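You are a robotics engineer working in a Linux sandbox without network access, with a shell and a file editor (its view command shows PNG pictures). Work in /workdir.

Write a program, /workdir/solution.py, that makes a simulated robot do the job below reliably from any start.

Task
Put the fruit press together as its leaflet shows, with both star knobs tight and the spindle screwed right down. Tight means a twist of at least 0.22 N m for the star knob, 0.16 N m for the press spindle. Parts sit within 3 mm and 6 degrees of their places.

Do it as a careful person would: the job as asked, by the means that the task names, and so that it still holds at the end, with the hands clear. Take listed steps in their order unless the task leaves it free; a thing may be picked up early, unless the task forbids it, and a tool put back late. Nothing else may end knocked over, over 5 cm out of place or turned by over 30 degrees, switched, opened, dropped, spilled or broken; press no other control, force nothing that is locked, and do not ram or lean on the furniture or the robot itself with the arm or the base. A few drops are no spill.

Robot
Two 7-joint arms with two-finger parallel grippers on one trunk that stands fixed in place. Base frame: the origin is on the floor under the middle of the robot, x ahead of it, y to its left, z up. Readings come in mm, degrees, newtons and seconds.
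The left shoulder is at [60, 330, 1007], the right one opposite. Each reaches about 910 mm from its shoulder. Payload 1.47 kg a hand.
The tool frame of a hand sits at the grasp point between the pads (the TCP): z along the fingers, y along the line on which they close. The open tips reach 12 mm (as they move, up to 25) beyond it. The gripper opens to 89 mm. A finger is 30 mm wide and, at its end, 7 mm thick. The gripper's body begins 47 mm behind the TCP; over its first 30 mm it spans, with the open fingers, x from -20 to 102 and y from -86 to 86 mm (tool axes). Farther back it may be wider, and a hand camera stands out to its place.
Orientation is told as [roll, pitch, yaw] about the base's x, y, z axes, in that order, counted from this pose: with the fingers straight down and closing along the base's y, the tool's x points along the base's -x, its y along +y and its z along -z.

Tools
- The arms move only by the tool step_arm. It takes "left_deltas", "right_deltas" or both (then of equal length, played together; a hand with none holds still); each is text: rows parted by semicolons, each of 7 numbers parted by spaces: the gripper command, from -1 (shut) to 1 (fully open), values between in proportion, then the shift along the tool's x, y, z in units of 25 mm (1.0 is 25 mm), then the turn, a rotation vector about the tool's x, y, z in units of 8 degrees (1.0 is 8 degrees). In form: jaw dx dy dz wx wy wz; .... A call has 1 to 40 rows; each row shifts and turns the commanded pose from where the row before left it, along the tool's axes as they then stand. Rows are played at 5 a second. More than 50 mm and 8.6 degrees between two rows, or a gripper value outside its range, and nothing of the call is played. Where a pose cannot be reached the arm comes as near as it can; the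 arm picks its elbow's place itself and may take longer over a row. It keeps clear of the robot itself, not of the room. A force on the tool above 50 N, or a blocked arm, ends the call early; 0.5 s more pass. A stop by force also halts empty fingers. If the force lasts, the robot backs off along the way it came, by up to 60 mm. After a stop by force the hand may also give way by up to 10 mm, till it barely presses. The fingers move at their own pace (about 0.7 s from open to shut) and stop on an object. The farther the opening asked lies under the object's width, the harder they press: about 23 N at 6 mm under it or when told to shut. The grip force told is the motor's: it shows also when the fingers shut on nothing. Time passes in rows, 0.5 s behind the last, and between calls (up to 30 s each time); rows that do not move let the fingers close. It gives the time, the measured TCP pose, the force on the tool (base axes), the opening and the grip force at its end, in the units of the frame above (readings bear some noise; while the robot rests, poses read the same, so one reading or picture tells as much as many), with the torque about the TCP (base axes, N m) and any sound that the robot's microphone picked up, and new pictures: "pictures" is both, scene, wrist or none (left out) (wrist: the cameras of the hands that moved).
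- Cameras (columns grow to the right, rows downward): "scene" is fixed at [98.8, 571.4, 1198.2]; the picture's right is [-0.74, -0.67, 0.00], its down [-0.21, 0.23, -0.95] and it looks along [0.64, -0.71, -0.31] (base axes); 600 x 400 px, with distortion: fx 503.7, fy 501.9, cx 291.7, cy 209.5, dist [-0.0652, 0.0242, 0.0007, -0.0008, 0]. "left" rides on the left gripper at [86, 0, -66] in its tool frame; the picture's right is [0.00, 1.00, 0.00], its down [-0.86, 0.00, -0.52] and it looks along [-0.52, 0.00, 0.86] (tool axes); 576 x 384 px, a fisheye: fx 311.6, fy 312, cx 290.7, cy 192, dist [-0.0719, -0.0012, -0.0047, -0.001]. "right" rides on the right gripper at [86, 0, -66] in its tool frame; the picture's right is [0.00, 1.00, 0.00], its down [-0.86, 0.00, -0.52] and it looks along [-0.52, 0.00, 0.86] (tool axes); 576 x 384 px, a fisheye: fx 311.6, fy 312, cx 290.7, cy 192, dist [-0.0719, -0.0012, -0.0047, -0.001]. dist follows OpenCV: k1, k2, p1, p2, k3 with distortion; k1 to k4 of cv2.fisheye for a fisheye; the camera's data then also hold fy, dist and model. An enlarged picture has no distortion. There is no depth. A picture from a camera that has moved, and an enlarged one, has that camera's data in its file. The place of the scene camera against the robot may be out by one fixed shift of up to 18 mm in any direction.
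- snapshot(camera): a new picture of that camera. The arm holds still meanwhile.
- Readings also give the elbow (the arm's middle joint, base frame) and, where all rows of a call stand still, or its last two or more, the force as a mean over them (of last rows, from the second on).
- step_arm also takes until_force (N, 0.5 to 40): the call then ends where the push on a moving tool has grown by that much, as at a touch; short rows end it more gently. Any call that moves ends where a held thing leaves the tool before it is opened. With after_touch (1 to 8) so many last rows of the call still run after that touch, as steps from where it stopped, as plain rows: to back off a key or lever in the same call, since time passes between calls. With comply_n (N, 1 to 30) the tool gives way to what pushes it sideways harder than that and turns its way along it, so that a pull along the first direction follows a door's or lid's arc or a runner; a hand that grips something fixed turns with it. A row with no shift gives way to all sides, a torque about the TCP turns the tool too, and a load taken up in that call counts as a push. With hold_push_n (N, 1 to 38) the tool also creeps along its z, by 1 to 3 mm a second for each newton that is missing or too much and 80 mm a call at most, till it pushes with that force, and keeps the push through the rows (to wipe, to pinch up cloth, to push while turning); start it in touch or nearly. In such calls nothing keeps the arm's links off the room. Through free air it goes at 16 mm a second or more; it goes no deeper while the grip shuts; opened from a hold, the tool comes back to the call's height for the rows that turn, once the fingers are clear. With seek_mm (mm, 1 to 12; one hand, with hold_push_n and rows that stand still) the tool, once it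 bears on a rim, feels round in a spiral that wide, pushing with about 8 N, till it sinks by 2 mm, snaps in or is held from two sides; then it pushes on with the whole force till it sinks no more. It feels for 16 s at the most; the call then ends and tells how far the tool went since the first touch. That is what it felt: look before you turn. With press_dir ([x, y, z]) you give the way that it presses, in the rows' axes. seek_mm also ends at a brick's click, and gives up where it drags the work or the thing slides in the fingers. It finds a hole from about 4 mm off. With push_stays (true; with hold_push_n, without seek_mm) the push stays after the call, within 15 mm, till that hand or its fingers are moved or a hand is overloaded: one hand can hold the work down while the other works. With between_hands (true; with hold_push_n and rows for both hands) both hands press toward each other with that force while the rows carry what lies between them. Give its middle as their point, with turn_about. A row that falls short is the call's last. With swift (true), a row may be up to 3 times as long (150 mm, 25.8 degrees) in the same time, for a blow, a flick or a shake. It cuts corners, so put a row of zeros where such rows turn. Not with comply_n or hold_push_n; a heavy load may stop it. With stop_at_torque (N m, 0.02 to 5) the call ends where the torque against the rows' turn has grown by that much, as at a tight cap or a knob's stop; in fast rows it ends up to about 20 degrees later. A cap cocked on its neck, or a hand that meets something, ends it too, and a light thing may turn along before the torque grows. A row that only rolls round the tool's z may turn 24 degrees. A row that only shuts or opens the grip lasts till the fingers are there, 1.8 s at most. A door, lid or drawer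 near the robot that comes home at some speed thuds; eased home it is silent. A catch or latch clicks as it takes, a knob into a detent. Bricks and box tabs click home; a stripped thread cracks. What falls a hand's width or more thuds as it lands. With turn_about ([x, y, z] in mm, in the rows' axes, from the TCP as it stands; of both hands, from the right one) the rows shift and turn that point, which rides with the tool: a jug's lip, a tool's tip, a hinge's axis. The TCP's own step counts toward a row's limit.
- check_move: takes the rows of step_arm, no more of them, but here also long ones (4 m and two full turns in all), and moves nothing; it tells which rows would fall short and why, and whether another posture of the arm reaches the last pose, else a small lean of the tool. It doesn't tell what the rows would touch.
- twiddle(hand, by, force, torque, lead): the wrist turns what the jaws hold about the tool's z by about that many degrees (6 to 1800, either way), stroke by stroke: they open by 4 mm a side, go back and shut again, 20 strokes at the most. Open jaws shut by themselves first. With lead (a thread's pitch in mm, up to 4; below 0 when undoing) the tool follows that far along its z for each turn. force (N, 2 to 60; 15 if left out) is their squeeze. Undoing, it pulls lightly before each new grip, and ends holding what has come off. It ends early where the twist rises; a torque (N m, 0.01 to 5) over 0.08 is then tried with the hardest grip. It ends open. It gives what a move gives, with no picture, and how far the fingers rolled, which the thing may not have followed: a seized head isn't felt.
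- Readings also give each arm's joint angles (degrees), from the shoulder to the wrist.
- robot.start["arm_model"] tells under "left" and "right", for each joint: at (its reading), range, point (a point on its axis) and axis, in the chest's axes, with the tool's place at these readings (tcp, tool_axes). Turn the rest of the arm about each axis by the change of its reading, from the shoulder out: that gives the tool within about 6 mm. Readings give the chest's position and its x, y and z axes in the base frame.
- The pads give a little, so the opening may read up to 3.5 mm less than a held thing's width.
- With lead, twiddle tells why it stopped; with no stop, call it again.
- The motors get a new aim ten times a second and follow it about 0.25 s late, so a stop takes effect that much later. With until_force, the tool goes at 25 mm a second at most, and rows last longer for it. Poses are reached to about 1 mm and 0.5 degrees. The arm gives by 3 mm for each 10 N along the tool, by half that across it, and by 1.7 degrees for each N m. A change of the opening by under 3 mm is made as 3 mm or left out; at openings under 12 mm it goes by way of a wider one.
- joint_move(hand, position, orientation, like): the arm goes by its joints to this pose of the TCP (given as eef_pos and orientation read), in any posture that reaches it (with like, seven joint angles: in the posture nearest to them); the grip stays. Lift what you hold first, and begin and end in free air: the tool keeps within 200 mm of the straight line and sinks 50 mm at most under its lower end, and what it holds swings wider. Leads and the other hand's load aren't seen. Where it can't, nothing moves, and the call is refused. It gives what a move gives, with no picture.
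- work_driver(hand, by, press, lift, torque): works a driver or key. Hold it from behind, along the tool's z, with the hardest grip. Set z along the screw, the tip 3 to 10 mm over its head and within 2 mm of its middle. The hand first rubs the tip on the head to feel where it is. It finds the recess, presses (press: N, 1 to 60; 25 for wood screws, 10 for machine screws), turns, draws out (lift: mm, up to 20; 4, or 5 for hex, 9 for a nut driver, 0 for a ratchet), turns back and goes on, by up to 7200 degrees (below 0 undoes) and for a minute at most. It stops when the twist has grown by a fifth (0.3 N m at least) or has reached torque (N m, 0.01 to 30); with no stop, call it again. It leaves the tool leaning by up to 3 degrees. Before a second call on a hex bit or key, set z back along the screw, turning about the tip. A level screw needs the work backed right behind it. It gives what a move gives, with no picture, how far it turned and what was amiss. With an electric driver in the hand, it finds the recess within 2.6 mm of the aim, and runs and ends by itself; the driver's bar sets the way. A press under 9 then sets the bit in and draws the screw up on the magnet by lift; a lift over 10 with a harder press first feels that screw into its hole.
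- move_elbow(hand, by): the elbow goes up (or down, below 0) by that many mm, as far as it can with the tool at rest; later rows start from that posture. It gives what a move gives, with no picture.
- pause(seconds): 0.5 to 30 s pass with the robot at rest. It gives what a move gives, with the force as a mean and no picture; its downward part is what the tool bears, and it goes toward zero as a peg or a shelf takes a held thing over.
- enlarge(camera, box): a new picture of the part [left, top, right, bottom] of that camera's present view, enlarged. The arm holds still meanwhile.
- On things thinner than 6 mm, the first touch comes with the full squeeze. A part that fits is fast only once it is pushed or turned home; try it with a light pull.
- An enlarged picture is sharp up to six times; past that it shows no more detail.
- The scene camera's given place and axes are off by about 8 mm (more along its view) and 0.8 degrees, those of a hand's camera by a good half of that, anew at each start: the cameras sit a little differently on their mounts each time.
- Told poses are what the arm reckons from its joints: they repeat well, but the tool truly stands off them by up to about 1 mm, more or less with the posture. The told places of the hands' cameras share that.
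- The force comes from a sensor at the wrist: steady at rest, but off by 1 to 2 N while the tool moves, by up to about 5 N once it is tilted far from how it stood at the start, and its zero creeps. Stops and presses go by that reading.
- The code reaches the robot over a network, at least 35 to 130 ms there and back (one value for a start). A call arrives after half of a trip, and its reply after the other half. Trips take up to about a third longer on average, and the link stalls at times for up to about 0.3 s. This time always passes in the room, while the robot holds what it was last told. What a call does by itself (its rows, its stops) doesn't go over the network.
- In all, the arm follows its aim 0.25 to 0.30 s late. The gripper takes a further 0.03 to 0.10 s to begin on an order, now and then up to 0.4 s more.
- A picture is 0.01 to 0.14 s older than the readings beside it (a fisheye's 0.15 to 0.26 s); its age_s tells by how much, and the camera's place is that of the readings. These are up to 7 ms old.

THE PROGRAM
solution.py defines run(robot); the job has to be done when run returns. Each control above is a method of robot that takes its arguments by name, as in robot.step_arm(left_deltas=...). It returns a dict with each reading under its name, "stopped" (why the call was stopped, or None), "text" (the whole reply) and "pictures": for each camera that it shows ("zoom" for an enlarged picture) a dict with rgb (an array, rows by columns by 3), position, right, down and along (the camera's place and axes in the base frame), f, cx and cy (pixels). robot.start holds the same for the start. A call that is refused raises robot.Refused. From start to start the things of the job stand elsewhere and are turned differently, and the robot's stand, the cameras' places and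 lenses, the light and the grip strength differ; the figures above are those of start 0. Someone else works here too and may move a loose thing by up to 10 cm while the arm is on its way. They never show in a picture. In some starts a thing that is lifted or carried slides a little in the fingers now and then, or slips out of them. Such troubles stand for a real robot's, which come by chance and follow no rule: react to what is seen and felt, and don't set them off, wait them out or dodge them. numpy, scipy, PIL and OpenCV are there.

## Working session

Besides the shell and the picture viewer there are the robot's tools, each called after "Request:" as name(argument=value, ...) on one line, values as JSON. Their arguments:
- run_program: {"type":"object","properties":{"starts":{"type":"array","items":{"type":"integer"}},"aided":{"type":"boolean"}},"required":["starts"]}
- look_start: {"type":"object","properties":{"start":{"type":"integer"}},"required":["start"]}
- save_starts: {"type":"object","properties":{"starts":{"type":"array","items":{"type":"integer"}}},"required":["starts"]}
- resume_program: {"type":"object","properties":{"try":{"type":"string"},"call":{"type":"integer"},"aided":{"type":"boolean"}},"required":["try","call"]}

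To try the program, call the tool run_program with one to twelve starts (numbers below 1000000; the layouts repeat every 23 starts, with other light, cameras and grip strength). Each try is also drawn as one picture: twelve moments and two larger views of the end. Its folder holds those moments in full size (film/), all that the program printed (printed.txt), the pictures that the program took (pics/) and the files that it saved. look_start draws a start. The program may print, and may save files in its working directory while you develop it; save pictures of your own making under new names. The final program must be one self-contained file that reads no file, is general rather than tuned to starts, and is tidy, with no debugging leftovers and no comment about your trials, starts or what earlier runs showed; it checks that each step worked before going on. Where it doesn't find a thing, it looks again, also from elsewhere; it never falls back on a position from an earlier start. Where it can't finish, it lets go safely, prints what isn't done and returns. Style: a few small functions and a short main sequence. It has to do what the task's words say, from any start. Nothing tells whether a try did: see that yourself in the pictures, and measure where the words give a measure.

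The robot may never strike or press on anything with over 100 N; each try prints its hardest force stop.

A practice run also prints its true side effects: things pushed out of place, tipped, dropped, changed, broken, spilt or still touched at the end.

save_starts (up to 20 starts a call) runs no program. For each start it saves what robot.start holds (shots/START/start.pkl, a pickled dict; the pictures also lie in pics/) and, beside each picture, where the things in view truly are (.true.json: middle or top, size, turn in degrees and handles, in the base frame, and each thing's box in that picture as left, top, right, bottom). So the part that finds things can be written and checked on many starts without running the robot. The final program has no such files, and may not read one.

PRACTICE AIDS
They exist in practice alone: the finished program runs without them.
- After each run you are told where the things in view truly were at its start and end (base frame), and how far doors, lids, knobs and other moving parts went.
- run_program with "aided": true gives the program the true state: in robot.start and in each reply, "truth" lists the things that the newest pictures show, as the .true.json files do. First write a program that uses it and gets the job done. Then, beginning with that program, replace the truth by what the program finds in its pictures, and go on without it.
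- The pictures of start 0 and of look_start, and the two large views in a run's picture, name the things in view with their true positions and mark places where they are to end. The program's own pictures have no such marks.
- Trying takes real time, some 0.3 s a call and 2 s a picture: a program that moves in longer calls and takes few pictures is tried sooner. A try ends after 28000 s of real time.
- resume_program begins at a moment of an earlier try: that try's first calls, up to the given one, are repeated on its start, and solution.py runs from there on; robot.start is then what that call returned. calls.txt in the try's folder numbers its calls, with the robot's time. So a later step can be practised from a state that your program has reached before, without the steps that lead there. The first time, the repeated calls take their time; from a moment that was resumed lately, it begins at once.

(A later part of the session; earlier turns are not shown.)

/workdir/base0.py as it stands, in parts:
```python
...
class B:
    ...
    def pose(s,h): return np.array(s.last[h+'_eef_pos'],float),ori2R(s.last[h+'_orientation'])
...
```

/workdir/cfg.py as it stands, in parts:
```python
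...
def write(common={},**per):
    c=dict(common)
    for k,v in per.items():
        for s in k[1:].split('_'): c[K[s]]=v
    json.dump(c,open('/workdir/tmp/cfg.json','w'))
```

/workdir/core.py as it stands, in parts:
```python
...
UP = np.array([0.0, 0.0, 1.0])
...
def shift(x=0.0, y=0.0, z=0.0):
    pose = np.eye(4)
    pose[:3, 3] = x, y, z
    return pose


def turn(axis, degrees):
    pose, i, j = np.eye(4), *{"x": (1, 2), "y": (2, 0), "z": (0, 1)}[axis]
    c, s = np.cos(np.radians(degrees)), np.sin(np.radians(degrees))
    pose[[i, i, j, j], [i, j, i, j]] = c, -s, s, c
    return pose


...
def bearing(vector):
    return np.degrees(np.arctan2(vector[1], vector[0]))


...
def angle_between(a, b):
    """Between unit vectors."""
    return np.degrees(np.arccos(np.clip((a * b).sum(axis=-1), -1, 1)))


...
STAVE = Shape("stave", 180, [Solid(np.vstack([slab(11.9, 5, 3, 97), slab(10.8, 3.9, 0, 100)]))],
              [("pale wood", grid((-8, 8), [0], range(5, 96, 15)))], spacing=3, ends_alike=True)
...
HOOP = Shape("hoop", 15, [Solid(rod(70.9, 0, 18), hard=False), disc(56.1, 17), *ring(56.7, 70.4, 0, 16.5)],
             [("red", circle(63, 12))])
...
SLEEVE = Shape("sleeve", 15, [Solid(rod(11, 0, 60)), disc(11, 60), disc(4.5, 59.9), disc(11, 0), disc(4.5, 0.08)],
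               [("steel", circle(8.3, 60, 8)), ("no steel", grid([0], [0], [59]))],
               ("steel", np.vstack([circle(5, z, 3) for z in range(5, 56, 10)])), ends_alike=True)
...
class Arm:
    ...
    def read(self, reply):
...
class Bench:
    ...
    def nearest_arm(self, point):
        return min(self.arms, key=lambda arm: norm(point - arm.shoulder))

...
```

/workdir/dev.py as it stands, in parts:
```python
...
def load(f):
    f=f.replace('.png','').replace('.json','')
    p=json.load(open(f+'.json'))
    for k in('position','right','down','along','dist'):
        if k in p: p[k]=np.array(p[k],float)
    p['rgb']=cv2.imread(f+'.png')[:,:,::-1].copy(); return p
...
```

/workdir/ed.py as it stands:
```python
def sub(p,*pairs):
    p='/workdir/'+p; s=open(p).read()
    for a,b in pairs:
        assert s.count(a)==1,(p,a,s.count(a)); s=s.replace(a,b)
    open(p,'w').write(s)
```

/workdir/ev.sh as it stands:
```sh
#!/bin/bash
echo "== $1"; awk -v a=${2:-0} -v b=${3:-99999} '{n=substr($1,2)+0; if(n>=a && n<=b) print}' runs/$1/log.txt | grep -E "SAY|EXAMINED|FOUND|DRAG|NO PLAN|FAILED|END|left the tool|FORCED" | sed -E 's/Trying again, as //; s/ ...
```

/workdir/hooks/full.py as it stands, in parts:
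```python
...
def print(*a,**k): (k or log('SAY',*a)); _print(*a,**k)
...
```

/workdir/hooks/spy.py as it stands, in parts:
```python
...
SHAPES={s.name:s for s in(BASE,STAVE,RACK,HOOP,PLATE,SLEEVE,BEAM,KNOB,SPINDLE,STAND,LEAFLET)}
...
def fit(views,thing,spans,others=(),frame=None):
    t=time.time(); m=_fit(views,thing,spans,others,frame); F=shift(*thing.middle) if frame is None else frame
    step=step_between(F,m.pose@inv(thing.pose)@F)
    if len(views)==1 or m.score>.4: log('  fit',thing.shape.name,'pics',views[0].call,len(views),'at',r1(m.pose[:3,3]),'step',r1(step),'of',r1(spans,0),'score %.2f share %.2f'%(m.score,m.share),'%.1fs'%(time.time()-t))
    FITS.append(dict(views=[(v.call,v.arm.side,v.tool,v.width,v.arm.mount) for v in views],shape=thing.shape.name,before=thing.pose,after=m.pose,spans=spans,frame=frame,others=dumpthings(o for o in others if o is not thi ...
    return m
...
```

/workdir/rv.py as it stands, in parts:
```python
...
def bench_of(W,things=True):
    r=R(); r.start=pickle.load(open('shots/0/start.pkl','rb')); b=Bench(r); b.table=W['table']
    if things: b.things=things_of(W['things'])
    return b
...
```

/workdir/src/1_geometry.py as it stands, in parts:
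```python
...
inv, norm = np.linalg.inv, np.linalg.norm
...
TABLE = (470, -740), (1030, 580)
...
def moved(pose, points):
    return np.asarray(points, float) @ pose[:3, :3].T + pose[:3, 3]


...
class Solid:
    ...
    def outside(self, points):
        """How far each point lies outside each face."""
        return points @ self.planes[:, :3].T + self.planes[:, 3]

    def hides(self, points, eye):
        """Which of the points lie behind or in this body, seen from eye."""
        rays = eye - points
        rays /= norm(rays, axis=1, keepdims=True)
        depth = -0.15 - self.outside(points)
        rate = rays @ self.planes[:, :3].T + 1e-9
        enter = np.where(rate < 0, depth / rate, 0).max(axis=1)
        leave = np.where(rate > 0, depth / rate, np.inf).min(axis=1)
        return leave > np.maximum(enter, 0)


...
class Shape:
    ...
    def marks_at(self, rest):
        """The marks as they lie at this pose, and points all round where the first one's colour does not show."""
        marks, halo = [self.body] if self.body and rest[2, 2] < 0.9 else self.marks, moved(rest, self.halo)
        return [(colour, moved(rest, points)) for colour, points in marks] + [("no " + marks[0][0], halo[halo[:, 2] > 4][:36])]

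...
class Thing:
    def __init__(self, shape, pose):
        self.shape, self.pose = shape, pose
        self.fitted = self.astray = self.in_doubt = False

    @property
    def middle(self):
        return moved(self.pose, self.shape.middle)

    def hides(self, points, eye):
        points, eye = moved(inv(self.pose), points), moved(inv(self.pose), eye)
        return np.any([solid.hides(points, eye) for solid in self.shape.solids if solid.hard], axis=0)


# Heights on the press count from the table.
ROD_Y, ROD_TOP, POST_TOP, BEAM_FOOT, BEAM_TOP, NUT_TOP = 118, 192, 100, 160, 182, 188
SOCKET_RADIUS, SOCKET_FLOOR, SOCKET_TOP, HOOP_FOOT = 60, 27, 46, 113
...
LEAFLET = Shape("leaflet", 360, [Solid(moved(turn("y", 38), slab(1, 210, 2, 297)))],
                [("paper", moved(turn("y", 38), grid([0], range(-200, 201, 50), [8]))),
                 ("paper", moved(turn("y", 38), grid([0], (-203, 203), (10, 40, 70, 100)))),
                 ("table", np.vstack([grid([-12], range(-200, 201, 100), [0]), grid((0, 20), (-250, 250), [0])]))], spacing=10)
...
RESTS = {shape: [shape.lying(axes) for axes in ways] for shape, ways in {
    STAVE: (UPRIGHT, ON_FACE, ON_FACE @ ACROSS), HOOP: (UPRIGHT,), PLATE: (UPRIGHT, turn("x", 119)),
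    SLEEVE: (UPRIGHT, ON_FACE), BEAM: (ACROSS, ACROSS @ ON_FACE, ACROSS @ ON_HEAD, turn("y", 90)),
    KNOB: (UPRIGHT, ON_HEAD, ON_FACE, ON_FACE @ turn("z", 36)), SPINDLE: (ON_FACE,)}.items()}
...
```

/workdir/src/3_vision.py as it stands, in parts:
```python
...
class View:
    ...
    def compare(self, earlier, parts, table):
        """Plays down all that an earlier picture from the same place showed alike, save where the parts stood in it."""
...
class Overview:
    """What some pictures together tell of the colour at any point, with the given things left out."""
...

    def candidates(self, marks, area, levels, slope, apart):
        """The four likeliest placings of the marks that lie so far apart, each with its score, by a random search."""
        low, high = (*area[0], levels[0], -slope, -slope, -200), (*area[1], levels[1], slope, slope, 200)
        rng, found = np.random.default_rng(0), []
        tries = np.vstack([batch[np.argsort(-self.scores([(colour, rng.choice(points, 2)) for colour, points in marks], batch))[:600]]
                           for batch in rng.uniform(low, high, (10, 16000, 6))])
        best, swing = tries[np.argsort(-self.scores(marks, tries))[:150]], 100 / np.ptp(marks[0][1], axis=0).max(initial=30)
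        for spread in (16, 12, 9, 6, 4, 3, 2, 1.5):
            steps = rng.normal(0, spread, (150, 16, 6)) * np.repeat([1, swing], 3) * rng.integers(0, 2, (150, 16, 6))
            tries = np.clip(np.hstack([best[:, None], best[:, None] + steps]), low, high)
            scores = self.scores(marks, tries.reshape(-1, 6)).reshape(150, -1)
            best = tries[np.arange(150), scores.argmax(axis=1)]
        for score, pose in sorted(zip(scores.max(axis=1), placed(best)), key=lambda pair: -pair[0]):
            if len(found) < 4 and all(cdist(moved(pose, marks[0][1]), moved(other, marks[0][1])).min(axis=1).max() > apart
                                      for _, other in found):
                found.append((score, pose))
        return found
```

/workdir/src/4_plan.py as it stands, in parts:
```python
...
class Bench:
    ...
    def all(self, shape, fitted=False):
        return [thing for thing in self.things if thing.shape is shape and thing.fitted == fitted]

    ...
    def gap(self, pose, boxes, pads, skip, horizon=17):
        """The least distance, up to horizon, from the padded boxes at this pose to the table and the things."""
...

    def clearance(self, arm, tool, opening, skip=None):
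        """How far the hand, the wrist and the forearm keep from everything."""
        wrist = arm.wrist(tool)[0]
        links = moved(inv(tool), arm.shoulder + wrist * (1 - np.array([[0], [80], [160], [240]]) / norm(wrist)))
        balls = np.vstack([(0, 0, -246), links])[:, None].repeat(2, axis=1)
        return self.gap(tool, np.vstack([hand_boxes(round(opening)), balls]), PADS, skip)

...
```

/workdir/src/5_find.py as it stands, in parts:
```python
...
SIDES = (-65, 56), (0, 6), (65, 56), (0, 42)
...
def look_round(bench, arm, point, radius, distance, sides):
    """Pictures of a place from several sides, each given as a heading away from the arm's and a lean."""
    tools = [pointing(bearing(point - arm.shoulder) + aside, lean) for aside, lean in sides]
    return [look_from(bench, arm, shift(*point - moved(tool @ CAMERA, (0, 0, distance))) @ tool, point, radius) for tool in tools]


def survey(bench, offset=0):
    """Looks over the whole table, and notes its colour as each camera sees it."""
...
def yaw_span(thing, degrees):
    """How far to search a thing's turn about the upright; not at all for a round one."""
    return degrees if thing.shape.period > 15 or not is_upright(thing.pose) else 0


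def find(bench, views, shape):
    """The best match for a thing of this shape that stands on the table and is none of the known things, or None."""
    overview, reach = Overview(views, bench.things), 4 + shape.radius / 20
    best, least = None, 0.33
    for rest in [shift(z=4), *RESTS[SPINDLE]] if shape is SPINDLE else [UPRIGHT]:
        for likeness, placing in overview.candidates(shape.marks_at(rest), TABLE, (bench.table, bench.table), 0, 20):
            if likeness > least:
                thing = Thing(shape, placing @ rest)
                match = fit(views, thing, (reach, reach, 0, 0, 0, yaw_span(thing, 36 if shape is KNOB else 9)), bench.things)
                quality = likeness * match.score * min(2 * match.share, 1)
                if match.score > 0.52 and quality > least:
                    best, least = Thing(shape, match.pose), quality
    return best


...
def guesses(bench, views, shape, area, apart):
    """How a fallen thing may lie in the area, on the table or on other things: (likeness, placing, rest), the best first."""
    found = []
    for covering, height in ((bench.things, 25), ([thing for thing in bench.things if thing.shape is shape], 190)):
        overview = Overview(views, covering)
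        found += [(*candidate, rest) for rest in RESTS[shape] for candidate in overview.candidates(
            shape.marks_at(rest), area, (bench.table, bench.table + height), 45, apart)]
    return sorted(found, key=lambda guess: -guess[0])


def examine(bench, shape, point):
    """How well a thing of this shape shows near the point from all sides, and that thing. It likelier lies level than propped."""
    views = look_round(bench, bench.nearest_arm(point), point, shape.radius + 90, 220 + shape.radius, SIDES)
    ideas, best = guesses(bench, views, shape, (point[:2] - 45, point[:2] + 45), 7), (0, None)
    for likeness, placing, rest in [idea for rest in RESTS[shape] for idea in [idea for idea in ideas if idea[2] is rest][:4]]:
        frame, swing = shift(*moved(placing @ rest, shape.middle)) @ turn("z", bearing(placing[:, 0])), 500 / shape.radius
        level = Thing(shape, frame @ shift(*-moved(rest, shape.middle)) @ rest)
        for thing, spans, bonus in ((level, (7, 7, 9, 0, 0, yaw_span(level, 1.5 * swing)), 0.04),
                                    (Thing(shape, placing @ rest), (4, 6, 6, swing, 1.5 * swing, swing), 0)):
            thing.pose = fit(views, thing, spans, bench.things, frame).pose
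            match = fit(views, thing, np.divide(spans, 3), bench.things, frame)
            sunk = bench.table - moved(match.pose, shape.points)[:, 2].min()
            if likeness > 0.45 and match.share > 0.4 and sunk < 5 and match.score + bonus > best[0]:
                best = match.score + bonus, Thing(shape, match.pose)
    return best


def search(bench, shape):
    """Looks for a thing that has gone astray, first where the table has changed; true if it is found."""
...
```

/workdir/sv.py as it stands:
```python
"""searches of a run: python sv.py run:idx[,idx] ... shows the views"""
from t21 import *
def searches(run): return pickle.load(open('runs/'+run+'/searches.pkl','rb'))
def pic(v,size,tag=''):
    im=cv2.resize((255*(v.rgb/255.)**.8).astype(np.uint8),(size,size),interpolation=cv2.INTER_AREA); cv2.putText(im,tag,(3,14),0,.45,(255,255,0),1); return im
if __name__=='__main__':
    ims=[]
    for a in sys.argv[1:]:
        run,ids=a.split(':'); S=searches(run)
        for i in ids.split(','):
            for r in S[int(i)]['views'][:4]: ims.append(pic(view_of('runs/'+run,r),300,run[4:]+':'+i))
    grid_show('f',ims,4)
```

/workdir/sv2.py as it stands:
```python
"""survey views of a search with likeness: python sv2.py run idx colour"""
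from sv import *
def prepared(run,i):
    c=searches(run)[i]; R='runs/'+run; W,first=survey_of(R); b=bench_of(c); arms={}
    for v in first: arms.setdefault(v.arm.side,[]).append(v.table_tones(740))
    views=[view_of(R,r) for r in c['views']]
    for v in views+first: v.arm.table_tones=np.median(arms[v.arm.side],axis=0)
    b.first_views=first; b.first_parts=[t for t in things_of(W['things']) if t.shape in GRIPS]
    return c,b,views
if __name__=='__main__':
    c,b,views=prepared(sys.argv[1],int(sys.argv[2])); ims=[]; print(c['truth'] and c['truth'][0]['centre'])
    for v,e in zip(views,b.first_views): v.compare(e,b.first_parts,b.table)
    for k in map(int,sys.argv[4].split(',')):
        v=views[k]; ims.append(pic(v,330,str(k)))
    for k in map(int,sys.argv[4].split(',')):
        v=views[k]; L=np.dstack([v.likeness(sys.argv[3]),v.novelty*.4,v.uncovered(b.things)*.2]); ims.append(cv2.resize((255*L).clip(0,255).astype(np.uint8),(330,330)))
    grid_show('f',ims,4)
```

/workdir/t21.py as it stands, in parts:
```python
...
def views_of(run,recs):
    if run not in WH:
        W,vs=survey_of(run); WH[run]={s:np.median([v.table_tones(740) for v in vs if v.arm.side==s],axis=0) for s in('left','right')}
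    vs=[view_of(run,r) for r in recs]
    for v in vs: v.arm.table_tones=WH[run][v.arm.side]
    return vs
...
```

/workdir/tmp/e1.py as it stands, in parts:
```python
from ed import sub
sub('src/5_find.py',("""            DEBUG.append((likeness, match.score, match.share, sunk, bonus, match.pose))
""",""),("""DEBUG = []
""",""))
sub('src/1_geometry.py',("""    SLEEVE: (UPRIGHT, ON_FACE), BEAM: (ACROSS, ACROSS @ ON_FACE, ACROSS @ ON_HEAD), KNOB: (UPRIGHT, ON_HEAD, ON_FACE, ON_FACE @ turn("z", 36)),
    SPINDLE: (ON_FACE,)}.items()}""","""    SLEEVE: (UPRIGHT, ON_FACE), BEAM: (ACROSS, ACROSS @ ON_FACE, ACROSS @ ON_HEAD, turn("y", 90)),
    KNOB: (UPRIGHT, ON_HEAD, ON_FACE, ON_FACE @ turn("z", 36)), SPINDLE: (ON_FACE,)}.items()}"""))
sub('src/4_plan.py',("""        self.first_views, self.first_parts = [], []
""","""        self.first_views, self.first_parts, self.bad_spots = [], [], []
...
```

```bash
cd /workdir; cp -r src tmp/src_018; cat ed.py; python - <<'E'
from ed import sub
sub('src/1_geometry.py',("""    def hides(self, points, eye):
        points, eye = moved(inv(self.pose), points), moved(inv(self.pose), eye)
""","""    @property
    def points(self):
        return moved(self.pose, self.shape.points)

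    def contains(self, points):
        points = moved(inv(self.pose), points)
        return np.any([solid.outside(points).max(axis=1) < 0 for solid in self.shape.solids if solid.hard], axis=0)

    def hides(self, points, eye):
        points, eye = moved(inv(self.pose), points), moved(inv(self.pose), eye)
"""))
sub('src/3_vision.py',('''    def candidates(self, marks, area, levels, slope, apart):
        """The four likeliest placings of the marks that lie so far apart, each with its score, by a random search."""''',
'''    def candidates(self, marks, area, levels, slope, apart):
        """Yields the likeliest placings of the marks that lie so far apart, each with its score, from a random search."""'''),
('''            if len(found) < 4 and all(cdist(moved(pose, marks[0][1]), moved(other, marks[0][1])).min(axis=1).max() > apart
                                      for _, other in found):
                found.append((score, pose))
        return found''','''            if all(cdist(moved(pose, marks[0][1]), other).min(axis=1).max() > apart for other in found):
                found.append(moved(pose, marks[0][1]))
                yield score, pose'''))
sub('src/4_plan.py',('''    def clearance(self, arm''','''    def could_rest(self, thing, play):
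        """Whether a thing could lie so: within play of something that bears it, and hardly inside anything."""
        points = thing.middle + 0.85 * (thing.points[::5] - thing.middle)
        near = [other for other in self.things if norm(other.middle - thing.middle) < other.shape.radius + thing.shape.radius]
        inside = np.any([points[:, 2] < self.table, *(other.contains(points) for other in near)], axis=0)
        return inside.mean() < play / 30 and self.gap(thing.pose, thing.shape.boxes, 0, None) < play

    def clearance(self, arm'''))
sub('src/5_find.py',('''        for likeness, placing in overview.candidates(shape.marks_at(rest), TABLE, (bench.table, bench.table), 0, 20):
''','''        for likeness, placing in itertools.islice(overview.candidates(shape.marks_at(rest), TABLE, [bench.table] * 2, 0, 20), 4):
'''),
('''    for covering, height in ((bench.things, 25), ([thing for thing in bench.things if thing.shape is shape], 190)):
        overview = Overview(views, covering)
        found += [(*candidate, rest) for rest in RESTS[shape] for candidate in overview.candidates(
            shape.marks_at(rest), area, (bench.table, bench.table + height), 45, apart)]
''','''    for covering, height in ((bench.things, 25), ([thing for thing in bench.things if thing.shape in (shape, LEAFLET)], 190)):
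        overview = Overview(views, covering)
        for rest in RESTS[shape]:
            candidates = overview.candidates(shape.marks_at(rest), area, (bench.table, bench.table + height), 45, apart)
            found += itertools.islice(((likeness, placing, rest) for likeness, placing in candidates
                                       if bench.could_rest(Thing(shape, placing @ rest), 14)), 4)
'''))
E
python build.py spy full drop
cat > t34.py <<'E'
"""rank of the truth among the leads: python t34.py part nparts [filter]"""
from sv2 import *
C=[c for c in json.load(open('tmp/searches.json')) if c['truth']]
k,n=int(sys.argv[1]),int(sys.argv[2]); flt=sys.argv[3:] 
seen=set()
C=[c for c in C if (c['run'],c['call']) not in seen and not seen.add((c['run'],c['call']))]
C=[c for c in C if not flt or any(f in '%s:%d:%s'%(c['run'],c['call'],c['shape']) for f in flt)]
for c in C[k::n]:
    s,b,views=prepared(c['run'],c['idx']); shape=SHAPES[c['shape']]; t0=time.time(); near=np.array(c['near'])
    tr=np.array(c['truth']); 
    if min(norm(tr[:,:2]-near[:2],axis=1))>300: near=tr[0]+(40,40,0)
    parts=[p for p in b.first_parts if not any(t.shape is p.shape and norm(t.middle-p.middle)<6 for t in b.things)]
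    for v,e in zip(views,b.first_views): v.compare(e,parts,b.table)
    area=np.clip([near[:2]-190,near[:2]+190],*TABLE); tried=[]
    for l,p,r in guesses(b,views,shape,area,20):
        m=moved(p@r,shape.middle)
        if all(norm(m[:2]-o[:2])>35 for _,o in tried): tried.append((l,m))
    d=[min(norm(tr[:,:2]-m[:2],axis=1)) for _,m in tried]; rank=next((i for i,x in enumerate(d) if x<40),-1)
    print(c['run'][4:],c['call'],shape.name[-5:],'rank',rank,*['%.2f%s'%(l,'*' if x<40 else '(%.0f,%.0f,%.0f)'%tuple(m)) for (l,m),x in list(zip(tried,d))[:max(2,rank+1)]],'%.0fs'%(time.time()-t0),'' if rank==0 else tr.round().tolist(),flush=True)
E
export OMP_NUM_THREADS=1 OPENBLAS_NUM_THREADS=1; (python t34.py 0 2 > tmp/a0.txt 2>&1 & python t34.py 1 2 > tmp/a1.txt 2>&1; wait); sort tmp/a0.txt tmp/a1.txt | cut -c1-200
```

```text
def sub(p,*pairs):
    p='/workdir/'+p; s=open(p).read()
    for a,b in pairs:
        assert s.count(a)==1,(p,a,s.count(a)); s=s.replace(a,b)
    open(p,'w').write(s)
start10 168 stave rank 0 0.85* 0.76* 12s 
start10 256 stave rank 0 0.80* 0.79* 13s 
start10 326 stave rank 0 0.80* 0.71* 10s 
start10 372 stave rank 0 0.84* 0.78* 12s 
start10 443 stave rank 0 0.88* 0.83* 11s 
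start10 496 stave rank 0 0.84* 0.82* 10s 
start10 79 stave rank 0 0.87* 0.71* 12s 
start11 104 leeve rank 0 0.81* 0.77(758,-102,833) 9s 
start11 365 sbeam rank 0 0.84* 0.82(767,-76,880) 17s 
start11 415  knob rank 0 0.76* 14s 
start11 452  knob rank 0 0.75* 14s 
start11 49 plate rank 0 0.78* 10s 
start11 517  knob rank 0 0.72* 14s 
start11 552  knob rank 0 0.71* 13s 
start11 587  knob rank 0 0.63* 14s 
start11 752  knob rank 0 0.69* 15s 
start11 789  knob rank 0 0.72* 16s 
start11 826  knob rank 0 0.73* 17s 
start11 863  knob rank 0 0.72* 15s 
start11 900  knob rank 0 0.72* 13s 
start12 104 leeve rank 0 0.91* 0.78(537,-125,778) 8s 
start12 161 leeve rank 0 0.87* 0.75(549,138,768) 7s 
start12 324 leeve rank 0 0.84* 0.73(453,477,772) 7s 
start12 445 sbeam rank 0 0.85* 0.83(617,10,853) 16s 
start12 49 plate rank 0 0.78* 0.60* 9s 
start13 138 leeve rank 0 0.93* 0.77(921,109,847) 8s 
start13 209 leeve rank 0 0.75* 0.70(451,441,785) 8s 
start13 331 sbeam rank 0 0.84* 0.77(578,-81,878) 18s 
start13 49 plate rank 0 0.82* 0.58* 9s 
start13 85 plate rank 0 0.81* 10s 
start15 291 sbeam rank 0 0.81* 0.80(634,104,880) 15s 
start16 241 stave rank 0 0.85* 0.83(763,157,796) 10s 
start16 310 stave rank 0 0.81* 0.63(713,329,794) 10s 
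start16 382 hoop rank 0 0.92* 4s 
start16 94 stave rank 0 0.82* 12s 
start2 176 stave rank 0 0.78* 0.39(540,-0,768) 12s 
start2 61 stave rank 0 0.83* 0.74* 12s 
start5 266 hoop rank 0 0.91* 4s 
start5 471  knob rank 0 0.67* 13s 
start5 539  knob rank 0 0.72* 14s 
start5 610  knob rank 0 0.73* 13s 
start5 75 stave rank 0 0.75* 0.70* 10s 
start7 185 stave rank 0 0.87* 0.39(535,-170,768) 11s 
start7 273 stave rank 1 0.87(672,11,806) 0.84* 11s [[713.0, 25.0, 752.0], [742.0, -138.0, 789.0]]
start7 308 stave rank 0 0.86* 0.84* 10s 
start7 343 stave rank 1 0.88(665,5,812) 0.86* 11s [[706.0, 18.0, 752.0], [742.0, -138.0, 789.0]]
start7 376 stave rank 0 0.85* 0.84* 11s 
start7 47 stave rank 0 0.85* 0.63* 10s 
start7 82 stave rank 0 0.85* 10s 
start8 116 stave rank 0 0.84* 0.39(560,73,768) 9s 
start8 235 stave rank 0 0.79* 0.75(636,245,791) 9s 
start8 288 stave rank 0 0.81* 0.41(648,175,761) 11s 
start8 323 stave rank 0 0.81* 0.39(560,70,768) 12s 
start8 358 stave rank 0 0.82* 0.42(634,232,797) 12s 
start8 393 stave rank 0 0.80* 0.40(630,219,785) 13s 
start8 428 stave rank 0 0.81* 0.39(629,185,773) 13s 
start8 463 stave rank 0 0.81* 0.45(631,229,796) 11s 
start8 498 stave rank 0 0.84* 0.62(674,146,760) 12s 
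start8 536 stave rank 0 0.79* 0.76(667,172,790) 10s 
start8 79 stave rank 0 0.85* 0.39(581,71,784) 10s 
start9 47 stave rank 0 0.84* 9s 
```

```bash
cd /workdir; python - <<'E'
from ed import sub
s=open('src/5_find.py').read(); i=s.index('def examine(')
s=s[:i]+'''def readings(bench, views, shape, point):
    """Yields the ways in which a thing near the point fits the views, each with its score. It likelier lies level than propped."""
    ideas = guesses(bench, views, shape, (point[:2] - 45, point[:2] + 45), 7)
    for likeness, placing, rest in [idea for rest in RESTS[shape] for idea in [idea for idea in ideas if idea[2] is rest][:4]]:
        frame, swing = shift(*moved(placing @ rest, shape.middle)) @ turn("z", bearing(placing[:, 0])), 500 / shape.radius
        level = Thing(shape, frame @ shift(*-moved(rest, shape.middle)) @ rest)
        for thing, spans, bonus in ((level, (7, 7, 9, 0, 0, yaw_span(level, 1.5 * swing)), 0.04),
                                    (Thing(shape, placing @ rest), (4, 6, 6, swing, 1.5 * swing, swing), 0)):
            thing.pose = fit(views, thing, spans, bench.things, frame).pose
            match = fit(views, thing, np.divide(spans, 3), bench.things, frame)
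            thing.pose = match.pose
            if likeness > 0.45 and match.share > 0.4 and bench.could_rest(thing, 6):
                DEBUG.append((likeness,match.score,match.share,bonus,thing))
                yield match.score + bonus, thing
DEBUG=[]

def examine(bench, shape, point):
    """How well a thing of this shape shows near the point from all sides, and that thing."""
    views = look_round(bench, bench.nearest_arm(point), point, shape.radius + 90, 220 + shape.radius, SIDES)
    return max(readings(bench, views, shape, point), key=lambda reading: reading[0], default=(0, None))


def search(bench, shape, near):
    """Looks for a thing that has gone astray, first near a point and where the table has changed; true if it is found."""
    gone = [part for part in bench.first_parts if all(norm(part.middle - thing.middle) > 6 for thing in bench.things)]
    for offset in (0, 50):
        views, tried, best = survey(bench, offset), [], (0.6, None)
        for view, earlier in zip(views, [] if offset else bench.first_views):
            view.compare(earlier, gone, bench.table)
        for area in np.clip([near[:2] - 190, near[:2] + 190], *TABLE), TABLE:
            limit = len(tried) + 3
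            for likeness, placing, rest in guesses(bench, views, shape, area, 20) if best[0] < 0.66 else []:
                point = moved(placing @ rest, shape.middle)
                if likeness > 0.5 and best[0] < 0.7 and len(tried) < limit and all(norm(point[:2] - other[:2]) > 35 for other in tried):
                    tried.append(point)
                    best = max(best, examine(bench, shape, point), key=lambda finding: finding[0])
        if thing := best[1]:
            thing.astray = True
            bench.things.append(thing)
            return True
    return False
'''
open('src/5_find.py','w').write(s)
E
python build.py spy full drop
cat > t28.py <<'E'
"""examine on recorded close views: python t28.py part nparts [filter…]; writes tmp/ex/<run>_<idx>.pkl"""
from sv import *
import os; os.makedirs('tmp/ex',exist_ok=True)
k,n=int(sys.argv[1]),int(sys.argv[2]); flt=sys.argv[3:]; jobs=[]
for f in sorted(glob.glob('runs/01[789]_*/searches.pkl')+glob.glob('runs/0[2-9]*/searches.pkl')):
    run=f.split('/')[1]; last=[]
    for i,c in enumerate(searches(run)):
        if np.ptp(c['area'],axis=0)[0]>110 or (flt and not any(x in '%s:%d:%s'%(run,i,c['shape']) for x in flt)): continue
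        p=np.mean(c['area'],axis=0)
        if sum(s==c['shape'] and norm(p-q)<12 for s,q in last)>=1 and not flt: continue
        last.append((c['shape'],p)); jobs.append((run,i,c))
for run,i,c in jobs[k::n]:
        shape=SHAPES[c['shape']]; b=bench_of(c); close=views_of('runs/'+run,c['views']); t0=time.time(); p=np.r_[np.mean(c['area'],axis=0),760]
        core.DEBUG.clear(); R_=sorted(readings(b,close,shape,p),key=lambda r:-r[0]); D=core.DEBUG
        pickle.dump([(l,s,sh,bo,t.pose) for l,s,sh,bo,t in D],open('tmp/ex/%s_%d.pkl'%(run,i),'wb'))
        tr=[t for t in c['truth'] if norm(np.array(t['centre'][:2])-p[:2])<75]
        s='%s %s:%d'%(shape.name[-5:],run[2:].replace('_start','s'),i)
        if R_:
            sc,th=R_[0]; d=[x for x in D if x[4] is th][0]; s+=' L%.2f S%.2f%s %s u%.2f'%(d[0],d[1],'=' if d[3] else '/',','.join('%.0f'%v for v in th.middle),th.pose[2,2])
            up=lambda t:abs(t.pose[:3,2]@th.pose[:3,2]) if shape in(STAVE,SLEEVE,HOOP) else t.pose[:3,2]@th.pose[:3,2]
            far=[x for x in D if norm(x[4].middle-th.middle)>4 or up(x[4])<.98]
            if far: x=max(far,key=lambda x:x[1]+x[3]); s+=' next L%.2f S%.2f u%.1f'%(x[0],x[1],x[4].pose[2,2])
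            if tr: t=min(tr,key=lambda t:norm(th.middle-t['centre'])); s+=' ERR %.1f t%.0f/%.0f'%(norm(th.middle-t['centre']),angle_between(th.pose[:3,2],UP),t['tilt'])
        elif tr: s+=' MISSED'
        print(s,flush=True)
E
export OMP_NUM_THREADS=1 OPENBLAS_NUM_THREADS=1; (python t28.py 0 2 > tmp/a0.txt 2>&1 & python t28.py 1 2 > tmp/a1.txt 2>&1; wait); sort tmp/a0.txt tmp/a1.txt | cut -c1-200
```

```text
Still running in the background as job /tmp/bash_jobs.1000/bd4dc8efd16f (pid 8308).
```

```bash
cd /workdir; sort tmp/a0.txt tmp/a1.txt | awk 'NF>2' | cut -c1-130; sort tmp/a0.txt tmp/a1.txt | awk 'NF<=2' | wc -l
```

```text
 knob 7s11:25 L0.74 S0.79/ 667,-541,757 u-0.00 next L0.73 S0.46 u1.0
 knob 7s11:28 L0.48 S0.28= 469,-379,753 u0.00 next L0.47 S0.29 u0.7
 knob 7s9:24 L0.73 S0.79/ 591,-188,758 u-0.07 next L0.74 S0.55 u0.0
 knob 7s9:26 L0.56 S0.29= 440,-19,758 u0.00 next L0.56 S0.28 u0.0
 knob 7s9:27 L0.52 S0.28= 459,-383,751 u1.00 next L0.52 S0.31 u0.7
 knob 8s11:26 L0.73 S0.73= 603,-247,758 u0.00 next L0.73 S0.44 u0.0
 knob 8s11:28 L0.73 S0.78= 539,-134,758 u0.00 next L0.73 S0.48 u0.0
 knob 8s11:30 L0.72 S0.78/ 615,-325,757 u-0.01 next L0.72 S0.45 u0.0
 knob 8s11:32 L0.73 S0.78= 605,-354,757 u0.00 next L0.71 S0.40 u1.0
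 knob 8s11:34 L0.47 S0.26= 485,343,764 u0.00 next L0.45 S0.21 u-0.2
 knob 8s11:35 L0.47 S0.16= 481,-346,767 u0.00
 knob 8s11:36 L0.63 S0.78/ 614,-374,756 u-0.02 next L0.63 S0.54 u-0.3
 knob 8s11:37 L0.58 S0.36/ 454,-273,755 u0.68 next L0.58 S0.34 u-0.6
 knob 8s11:41 L0.57 S0.31= 449,377,766 u0.00 next L0.53 S0.28 u1.0
 knob 8s11:45 L0.53 S0.30= 471,335,761 u0.00 next L0.53 S0.29 u0.0
 knob 8s11:48 L0.71 S0.78/ 610,-396,757 u-0.00 next L0.71 S0.45 u0.0
 knob 8s12:28 L0.52 S0.36= 469,-327,750 u0.00 next L0.52 S0.35 u1.0
 knob 8s12:29 L0.62 S0.38/ 453,278,757 u-0.55 next L0.61 S0.35 u0.2
 knob 8s12:30 L0.57 S0.33/ 455,-299,759 u0.71 next L0.56 S0.28 u1.0
 knob 8s12:33 L0.53 S0.22= 488,233,765 u0.00 next L0.53 S0.22 u0.0
 knob 8s12:34 L0.58 S0.36= 462,17,762 u0.00 next L0.58 S0.32 u0.0
 knob 8s12:35 L0.57 S0.32= 443,-209,748 u1.00 next L0.59 S0.33 u-0.5
 knob 8s13:19 L0.50 S0.20= 478,345,767 u0.00
 knob 8s13:20 L0.55 S0.25= 437,413,767 u0.00 next L0.53 S0.25 u-0.1
 knob 8s13:21 L0.60 S0.29= 455,-277,757 u1.00 next L0.61 S0.28 u-1.0
 knob 8s13:22 L0.62 S0.33= 453,289,753 u0.00 next L0.62 S0.31 u0.0
 knob 8s13:24 L0.46 S0.35= 612,311,757 u0.00 next L0.46 S0.29 u1.0
 knob 8s13:25 L0.49 S0.26= 471,247,760 u0.00 next L0.48 S0.20 u-0.5
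 knob 8s13:27 L0.55 S0.30= 468,-31,751 u1.00 next L0.55 S0.34 u-0.2
 knob 8s5:10 L0.66 S0.37/ 644,199,768 u0.12 next L0.65 S0.35 u0.1
 knob 8s5:12 L0.76 S0.64= 548,-260,751 u-1.00 next L0.76 S0.49 u0.8
 knob 8s5:14 L0.66 S0.22/ 641,69,772 u-0.73
 knob 8s5:5 L0.72 S0.73= 535,-282,752 u1.00 next L0.72 S0.44 u0.7
 knob 8s5:7 L0.75 S0.69= 534,-181,744 u1.00 next L0.75 S0.63 u-1.0
 knob 8s5:9 L0.67 S0.20/ 644,200,763 u-0.23
hoop 7s10:1 L0.91 S0.94/ 793,-180,763 u0.98 ERR 0.9 t11/11
hoop 7s10:11 L0.74 S0.40/ 740,-26,798 u0.85 next L0.73 S0.40 u0.9
hoop 7s10:12 L0.72 S0.38= 725,-11,794 u1.00 next L0.72 S0.37 u0.7 ERR 84.2 t0/18
hoop 7s10:13 L0.77 S0.97/ 642,-21,783 u0.95 next L0.77 S0.47 u1.0 ERR 0.8 t18/18
hoop 7s10:19 L0.86 S0.92= 725,-2,794 u1.00 ERR 1.5 t0/0
hoop 7s10:23 L0.85 S0.96/ 705,-33,792 u1.00 ERR 0.6 t5/6
hoop 7s10:3 L0.86 S0.94/ 726,-32,793 u1.00 ERR 1.4 t5/5
hoop 7s10:5 L0.75 S0.97/ 711,-0,795 u0.97 next L0.74 S0.62 u1.0 ERR 1.7 t13/14
hoop 7s10:7 L0.85 S0.94/ 720,-9,795 u0.99 ERR 1.3 t6/7
hoop 7s10:9 L0.80 S0.92/ 717,12,795 u0.97 next L0.80 S0.58 u1.0 ERR 1.9 t14/14
hoop 7s11:1 L0.86 S0.89/ 719,-84,793 u0.97 next L0.86 S0.47 u1.0 ERR 0.3 t14/14
hoop 7s11:11 L0.84 S0.93/ 708,-103,794 u0.99 ERR 0.5 t9/9
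hoop 7s11:17 L0.88 S0.90/ 721,-128,793 u1.00 ERR 0.4 t5/5
hoop 7s11:19 L0.87 S0.89/ 733,-86,792 u0.97 next L0.87 S0.59 u1.0 ERR 0.9 t14/14
hoop 7s11:3 L0.84 S0.96/ 713,-112,794 u0.97 next L0.85 S0.53 u1.0 ERR 0.7 t15/14
hoop 7s11:5 L0.81 S0.94/ 708,-100,793 u0.97 next L0.81 S0.52 u1.0 ERR 0.5 t14/14
hoop 7s11:9 L0.88 S0.93= 722,-98,794 u1.00 ERR 0.5 t0/0
hoop 7s9:1 L0.91 S0.93= 788,-322,749 u1.00 ERR 1.3 t0/0
hoop 7s9:15 L0.86 S0.85/ 720,-35,794 u0.97 next L0.85 S0.49 u1.0 ERR 1.8 t14/14
hoop 7s9:3 L0.82 S0.94/ 717,-66,794 u0.97 next L0.82 S0.54 u1.0 ERR 1.6 t14/14
hoop 7s9:5 L0.86 S0.83/ 731,-36,794 u0.97 next L0.86 S0.50 u1.0 ERR 2.2 t15/14
hoop 7s9:9 L0.86 S0.89= 715,-48,795 u1.00 ERR 0.6 t0/0
hoop 8s16:7 L0.92 S0.92/ 787,-362,753 u1.00 ERR 1.4 t4/4
hoop 8s5:3 L0.90 S0.93= 805,-440,748 u1.00 ERR 0.8 t0/0
indle 7s6:1 L0.83 S0.88/ 582,-578,755 u-0.03
indle 8s15:3 L0.81 S0.56= 723,30,943 u0.00 next L0.80 S0.59 u0.6
leeve 7s0:3 L0.83 S0.67/ 661,228,756 u-0.17 next L0.83 S0.42 u0.0
leeve 7s10:35 L0.72 S0.63= 905,-155,748 u0.00 next L0.73 S0.66 u0.2
leeve 7s10:36 L0.69 S0.35/ 363,-69,774 u0.77 next L0.73 S0.26 u1.0
leeve 7s10:37 L0.91 S0.93= 669,35,833 u1.00 next L0.88 S0.41 u0.8 ERR 0.7 t0/0
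leeve 7s10:39 L0.67 S0.33/ 442,-412,768 u0.25 next L0.74 S0.28 u1.0
leeve 7s10:40 L0.71 S0.37= 464,534,752 u0.00 next L0.73 S0.24 u1.0
leeve 7s10:41 L0.73 S0.36/ 466,411,764 u-0.11 next L0.73 S0.31 u0.0
leeve 7s11:21 L0.90 S0.92= 614,-47,770 u1.00 next L0.89 S0.70 u1.0 ERR 0.8 t0/0
leeve 7s2:3 L0.75 S0.54/ 987,83,760 u0.03 next L0.74 S0.47 u0.0
leeve 7s5:3 L0.74 S0.26= 464,-727,756 u0.00 next L0.74 S0.29 u-0.5
leeve 7s5:4 L0.73 S0.33/ 466,-389,775 u0.82 next L0.70 S0.30 u0.6
leeve 7s5:9 L0.83 S0.33/ 526,-324,768 u0.44 next L0.82 S0.27 u1.0
leeve 7s9:19 L0.77 S0.84= 684,-92,833 u1.00 next L0.77 S0.42 u1.0
leeve 7s9:20 L0.79 S0.32= 946,-341,779 u1.00 next L0.79 S0.30 u1.0
leeve 8s11:11 L0.72 S0.26/ 457,-704,769 u-0.74 next L0.75 S0.25 u0.8
leeve 8s11:13 L0.76 S0.28/ 472,-32,769 u-0.69 next L0.76 S0.25 u-0.6
leeve 8s11:14 L0.65 S0.46/ 1054,605,771 u-0.52 next L0.66 S0.26 u0.8
leeve 8s11:16 L0.73 S0.30/ 464,443,768 u0.97 next L0.73 S0.12 u1.0
leeve 8s11:18 L0.76 S0.20= 500,-621,773 u1.00 next L0.75 S0.19 u1.0
leeve 8s11:19 L0.77 S0.26/ 508,259,766 u0.28 next L0.77 S0.17 u1.0
leeve 8s11:21 L0.50 S0.37= 939,3,769 u0.00 next L0.51 S0.35 u0.0
leeve 8s11:3 L0.74 S0.39/ 468,-211,746 u0.13 next L0.74 S0.26 u0.9
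leeve 8s11:4 L0.75 S0.27/ 469,-88,751 u0.42 next L0.75 S0.18 u0.0
leeve 8s11:5 L0.72 S0.40= 424,499,754 u0.00 next L0.75 S0.41 u0.1
leeve 8s11:6 L0.75 S0.28/ 494,457,768 u0.91 next L0.76 S0.23 u1.0
leeve 8s11:8 L0.73 S0.28/ 473,-657,765 u0.85 next L0.73 S0.26 u0.6
leeve 8s11:9 L0.75 S0.42= 467,-732,753 u0.00 next L0.75 S0.37 u0.0
leeve 8s12:10 L0.74 S0.44/ 467,-560,757 u0.05 next L0.74 S0.36 u0.7
leeve 8s12:11 L0.84 S0.36= 1062,-144,956 u1.00 next L0.84 S0.39 u1.0
leeve 8s12:14 L0.76 S0.28/ 526,-788,768 u0.46 next L0.76 S0.23 u1.0
leeve 8s12:16 L0.76 S0.25= 1067,-765,771 u1.00 next L0.60 S0.28 u0.7
leeve 8s12:18 L0.75 S0.24= 1010,-768,775 u1.00 next L0.75 S0.19 u1.0
leeve 8s12:19 L0.68 S0.45/ 870,-807,764 u0.62 next L0.67 S0.36 u-0.6
leeve 8s12:22 L0.73 S0.37/ 472,-699,753 u-0.06 next L0.72 S0.30 u-0.5
leeve 8s12:23 L0.76 S0.29/ 512,-442,759 u0.11 next L0.76 S0.26 u0.5
leeve 8s12:24 L0.76 S0.34/ 512,-642,757 u0.18 next L0.68 S0.29 u0.6
leeve 8s12:3 L0.88 S0.81= 563,-170,750 u0.00 next L0.79 S0.25 u1.0
leeve 8s12:5 L0.76 S0.35= 576,-450,757 u0.00 next L0.75 S0.32 u0.5
leeve 8s12:6 L0.75 S0.28/ 978,-781,765 u0.48 next L0.75 S0.19 u1.0
leeve 8s12:7 L0.86 S0.78= 554,179,750 u0.00 next L0.77 S0.20 u1.0 ERR 0.5 t90/90
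leeve 8s13:10 L0.53 S0.38/ 860,-101,758 u0.39 next L0.53 S0.37 u0.4
leeve 8s13:12 L0.52 S0.27/ 919,-671,758 u0.48 next L0.52 S0.25 u0.6
leeve 8s13:13 L0.81 S0.30/ 1065,-163,955 u0.70 next L0.81 S0.26 u0.7
leeve 8s13:14 L0.78 S0.37/ 941,-243,780 u0.24 next L0.77 S0.34 u0.5
leeve 8s13:15 L0.81 S0.36= 1041,33,961 u1.00 next L0.81 S0.38 u0.7
leeve 8s13:5 L0.91 S0.80/ 773,239,770 u1.00 next L0.91 S0.63 u1.0 ERR 1.4 t0/0
leeve 8s13:7 L0.67 S0.55/ 1004,-755,769 u0.44 next L0.67 S0.42 u0.0
leeve 8s13:8 L0.75 S0.41/ 1012,-735,760 u0.44 next L0.62 S0.31 u-0.5
leeve 8s13:9 L0.73 S0.41/ 746,-50,879 u-0.30 next L0.53 S0.40 u0.3
plate 7s0:1 L0.76 S0.80= 819,77,782 u1.00 next L0.56 S0.40 u-0.8 ERR 0.3 t0/0
plate 7s9:17 L0.78 S0.88= 878,136,783 u1.00 next L0.64 S0.23 u0.2 ERR 1.2 t0/0
plate 8s11:1 L0.76 S0.91= 812,190,783 u1.00 next L0.61 S0.26 u-0.5 ERR 1.3 t0/0
plate 8s12:1 L0.74 S0.83= 799,152,783 u1.00 next L0.66 S0.27 u-0.5 ERR 1.1 t0/0
plate 8s13:1 L0.78 S0.90= 848,201,784 u1.00 next L0.58 S0.47 u-0.8 ERR 2.6 t0/0
plate 8s13:3 L0.80 S0.90= 884,255,784 u1.00 next L0.60 S0.51 u-0.7 ERR 1.1 t0/0
sbeam 7s11:23 L0.86 S0.97= 566,-94,754 u-1.00 next L0.47 S0.83 u1.0 ERR 0.8 t180/180
sbeam 7s9:22 L0.88 S1.00= 532,-112,754 u-1.00 next L0.48 S0.85 u1.0 ERR 0.5 t180/180
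sbeam 8s11:23 L0.77 S0.44/ 684,-160,876 u-0.29 next L0.77 S0.39 u-0.7
sbeam 8s11:24 L0.83 S0.83= 696,-95,807 u0.00 next L0.84 S0.69 u0.0 ERR 13.7 t90/90
sbeam 8s12:26 L0.74 S0.97= 586,-32,754 u1.00 next L0.84 S0.82 u-1.0 ERR 0.6 t0/0
sbeam 8s13:17 L0.79 S0.89= 506,16,755 u1.00 next L0.87 S0.84 u-1.0 ERR 1.3 t0/0
sbeam 8s15:1 L0.83 S0.96= 574,86,749 u-1.00 next L0.80 S0.93 u1.0 ERR 5.5 t180/0
stave 7s2:1 L0.90 S0.96= 786,107,752 u0.00 next L0.79 S0.72 u-0.0 ERR 1.1 t90/90
stave 7s3:1 L0.86 S1.00/ 574,174,755 u0.21 next L0.85 S0.67 u0.0 ERR 0.6 t78/102
stave 7s3:3 L0.85 S0.98= 707,174,797 u1.00 next L0.86 S0.60 u1.0 ERR 1.2 t0/0
stave 7s5:1 L0.73 S0.92= 676,-101,813 u1.00 next L0.70 S0.27 u0.7 ERR 1.0 t0/0
stave 7s7:1 L0.83 S0.99/ 610,-110,765 u0.42 next L0.82 S0.66 u0.0 ERR 0.7 t65/65
stave 7s7:3 L0.82 S0.88/ 587,160,758 u-0.22 next L0.82 S0.56 u0.0 ERR 1.3 t103/103
stave 7s8:1 L0.77 S0.94= 657,70,812 u1.00 next L0.76 S0.38 u1.0 ERR 1.5 t0/0
stave 7s8:10 L0.87 S0.96/ 756,178,754 u0.25 next L0.86 S0.75 u0.2 ERR 2.3 t76/104
stave 7s8:12 L0.87 S0.84/ 661,133,762 u0.23 next L0.88 S0.71 u0.0 ERR 1.4 t77/79
stave 7s8:14 L0.83 S0.88= 633,65,767 u0.00 next L0.80 S0.76 u-0.0 ERR 1.0 t90/90
stave 7s8:16 L0.84 S0.88= 704,117,768 u0.00 next L0.82 S0.53 u0.0 ERR 2.9 t90/92
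stave 7s8:18 L0.85 S0.96= 634,217,765 u0.00 next L0.84 S0.69 u0.0 ERR 1.5 t90/90
stave 7s8:2 L0.62 S0.49/ 702,-193,769 u-0.00 next L0.63 S0.18 u0.0
stave 7s8:20 L0.81 S0.81/ 569,149,764 u0.27 next L0.81 S0.80 u0.2 ERR 4.0 t74/105
stave 7s8:4 L0.87 S0.95= 596,86,751 u0.00 next L0.86 S0.77 u0.0 ERR 1.4 t90/90
stave 7s8:8 L0.88 S0.97= 675,-15,797 u0.00 next L0.74 S0.62 u-0.0 ERR 1.8 t90/90
stave 8s10:1 L0.86 S0.99= 712,208,766 u0.00 next L0.84 S0.57 u0.0 ERR 0.9 t90/90
stave 8s10:11 L0.82 S1.00/ 714,324,796 u0.98 next L0.82 S0.66 u1.0 ERR 0.7 t11/10
stave 8s10:13 L0.90 S0.99= 672,380,758 u0.00 next L0.86 S0.50 u0.9 ERR 1.0 t90/90
stave 8s10:15 L0.85 S1.00/ 706,459,756 u0.07 next L0.80 S0.63 u-0.2 ERR 1.1 t86/94
stave 8s10:3 L0.84 S1.00= 699,217,765 u0.00 next L0.82 S0.68 u-0.0 ERR 0.2 t90/90
stave 8s10:5 L0.76 S0.89/ 688,330,793 u0.88 next L0.76 S0.52 u0.8 ERR 1.2 t29/29
stave 8s10:6 L0.82 S0.95/ 688,330,792 u0.88 next L0.82 S0.88 u0.9 ERR 0.5 t28/29
stave 8s10:9 L0.61 S0.43/ 542,-131,791 u0.88 next L0.60 S0.32 u1.0
stave 8s16:1 L0.83 S0.96= 781,238,751 u0.00 next L0.73 S0.54 u0.0 ERR 0.6 t90/90
stave 8s16:3 L0.87 S0.90= 762,213,752 u0.00 next L0.78 S0.62 u-0.0 ERR 0.8 t90/90
stave 8s16:5 L0.81 S0.99= 693,292,811 u1.00 next L0.68 S0.46 u0.0 ERR 0.8 t0/0
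stave 8s2:1 L0.81 S0.87= 921,-176,745 u0.00 next L0.81 S0.82 u-0.0 ERR 1.2 t90/90
stave 8s2:3 L0.72 S0.55/ 564,30,770 u0.00 next L0.72 S0.54 u0.0
stave 8s5:1 L0.70 S0.89/ 626,89,795 u0.98 next L0.70 S0.51 u1.0 ERR 1.7 t10/10
stave 8s7:1 L0.87 S0.99= 655,-5,774 u0.00 next L0.78 S0.75 u-0.1 ERR 1.3 t90/90
stave 8s7:11 L0.89 S0.90= 706,18,751 u0.00 next L0.89 S0.82 u0.0 ERR 0.7 t90/90
stave 8s7:13 L0.87 S0.86/ 639,24,752 u0.00 next L0.79 S0.61 u0.0 ERR 1.9 t90/90
stave 8s7:3 L0.84 S0.96= 642,28,774 u0.00 next L0.74 S0.68 u0.0 ERR 1.1 t90/88
stave 8s7:5 L0.74 S0.92/ 744,-153,789 u0.21 next L0.79 S0.88 u0.2 ERR 0.8 t78/77
stave 8s7:7 L0.92 S0.85/ 714,27,754 u0.01 next L0.78 S0.61 u-0.0 ERR 2.7 t89/90
stave 8s7:9 L0.90 S0.83/ 734,28,751 u-0.01 next L0.77 S0.69 u0.0 ERR 1.6 t91/90
stave 8s8:1 L0.87 S0.94/ 722,-10,787 u0.30 next L0.82 S0.75 u0.3 ERR 0.2 t72/108
stave 8s8:13 L0.81 S0.92/ 680,244,752 u-0.00 next L0.78 S0.41 u0.0 ERR 0.8 t90/90
stave 8s8:15 L0.83 S0.91/ 680,200,753 u0.00 next L0.81 S0.67 u0.2 ERR 2.8 t90/90
stave 8s8:19 L0.84 S0.83= 668,190,751 u0.00 next L0.83 S0.45 u0.0 ERR 0.5 t90/90
stave 8s8:21 L0.78 S0.93= 678,51,813 u1.00 next L0.66 S0.25 u0.0 ERR 1.8 t0/0
stave 8s8:5 L0.73 S0.85/ 656,206,763 u-0.17 next L0.75 S0.41 u0.0 ERR 2.0 t100/80
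stave 8s8:7 L0.82 S0.86= 669,212,752 u0.00 next L0.81 S0.53 u0.0 ERR 1.6 t90/90
stave 8s8:9 L0.81 S0.84= 677,256,752 u0.00 next L0.78 S0.69 u0.0 ERR 2.1 t90/90
stave 8s9:1 L0.83 S0.57/ 627,414,751 u0.32 next L0.83 S0.54 u0.0 ERR 22.3 t71/90
17
```

```bash
cd /workdir; ./ev.sh 018_start9 0 200 | head -8; ./ev.sh 018_start2 170 260 | head; ./ev.sh 018_start11 360 420; python sv.py 018_start9:1 018_start2:3 018_start11:24
```

```text
== 018_start9
[44] FORCED DROP row 3
[47] SAY the stave slipped
[76] EXAMINED 0.84 [634 434 752] up [1.00 0.00 0.00]
[76] FOUND truth ([635, 435, 752], 90, -12) ([635, 372, 772], 72, -91) ([635, 322, 782], 57, -91) ([634, 278, 782], 57, -91) ([633, 234, 782], 57, -91) ([661, 157, 757], 
[103] SAY The posture stays as it is: it found no way there; nothing moved
[104] SAY the left arm fell short
[169] SAY the stave was missed
== 018_start2
[176] r t382 17 [701 161 901] [0 45 -177]
[176] SAY the stave slipped
[205] EXAMINED 1.03 [563 31 752] up [0.00 1.00 0.00]
[205] FOUND truth ([699, 194, 796], 10, -90)
[205] NO PLAN for stave [921 -176 745]
[205] NO PLAN for stave [564 32 752]
[222] NO PLAN for stave [921 -176 745]
[222] NO PLAN for stave [564 32 752]
[239] NO PLAN for stave [921 -176 745]
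== 018_start11
[362] FORCED DROP row 7
[365] SAY the crossbeam slipped
[396] EXAMINED 0.61 [699 -160 820] up [0.00 1.00 0.00]
[406] EXAMINED 0.87 [696 -94 806] up [0.00 1.00 0.00]
[406] FOUND truth ([703, -106, 803], 90, -90)
[406] NO PLAN for crossbeam [696 -95 807]
[406] STEP FAILED crossbeam a crossbeam could not be brought to its place
[412] FORCED DROP row 9
[415] SAY the star knob slipped
```

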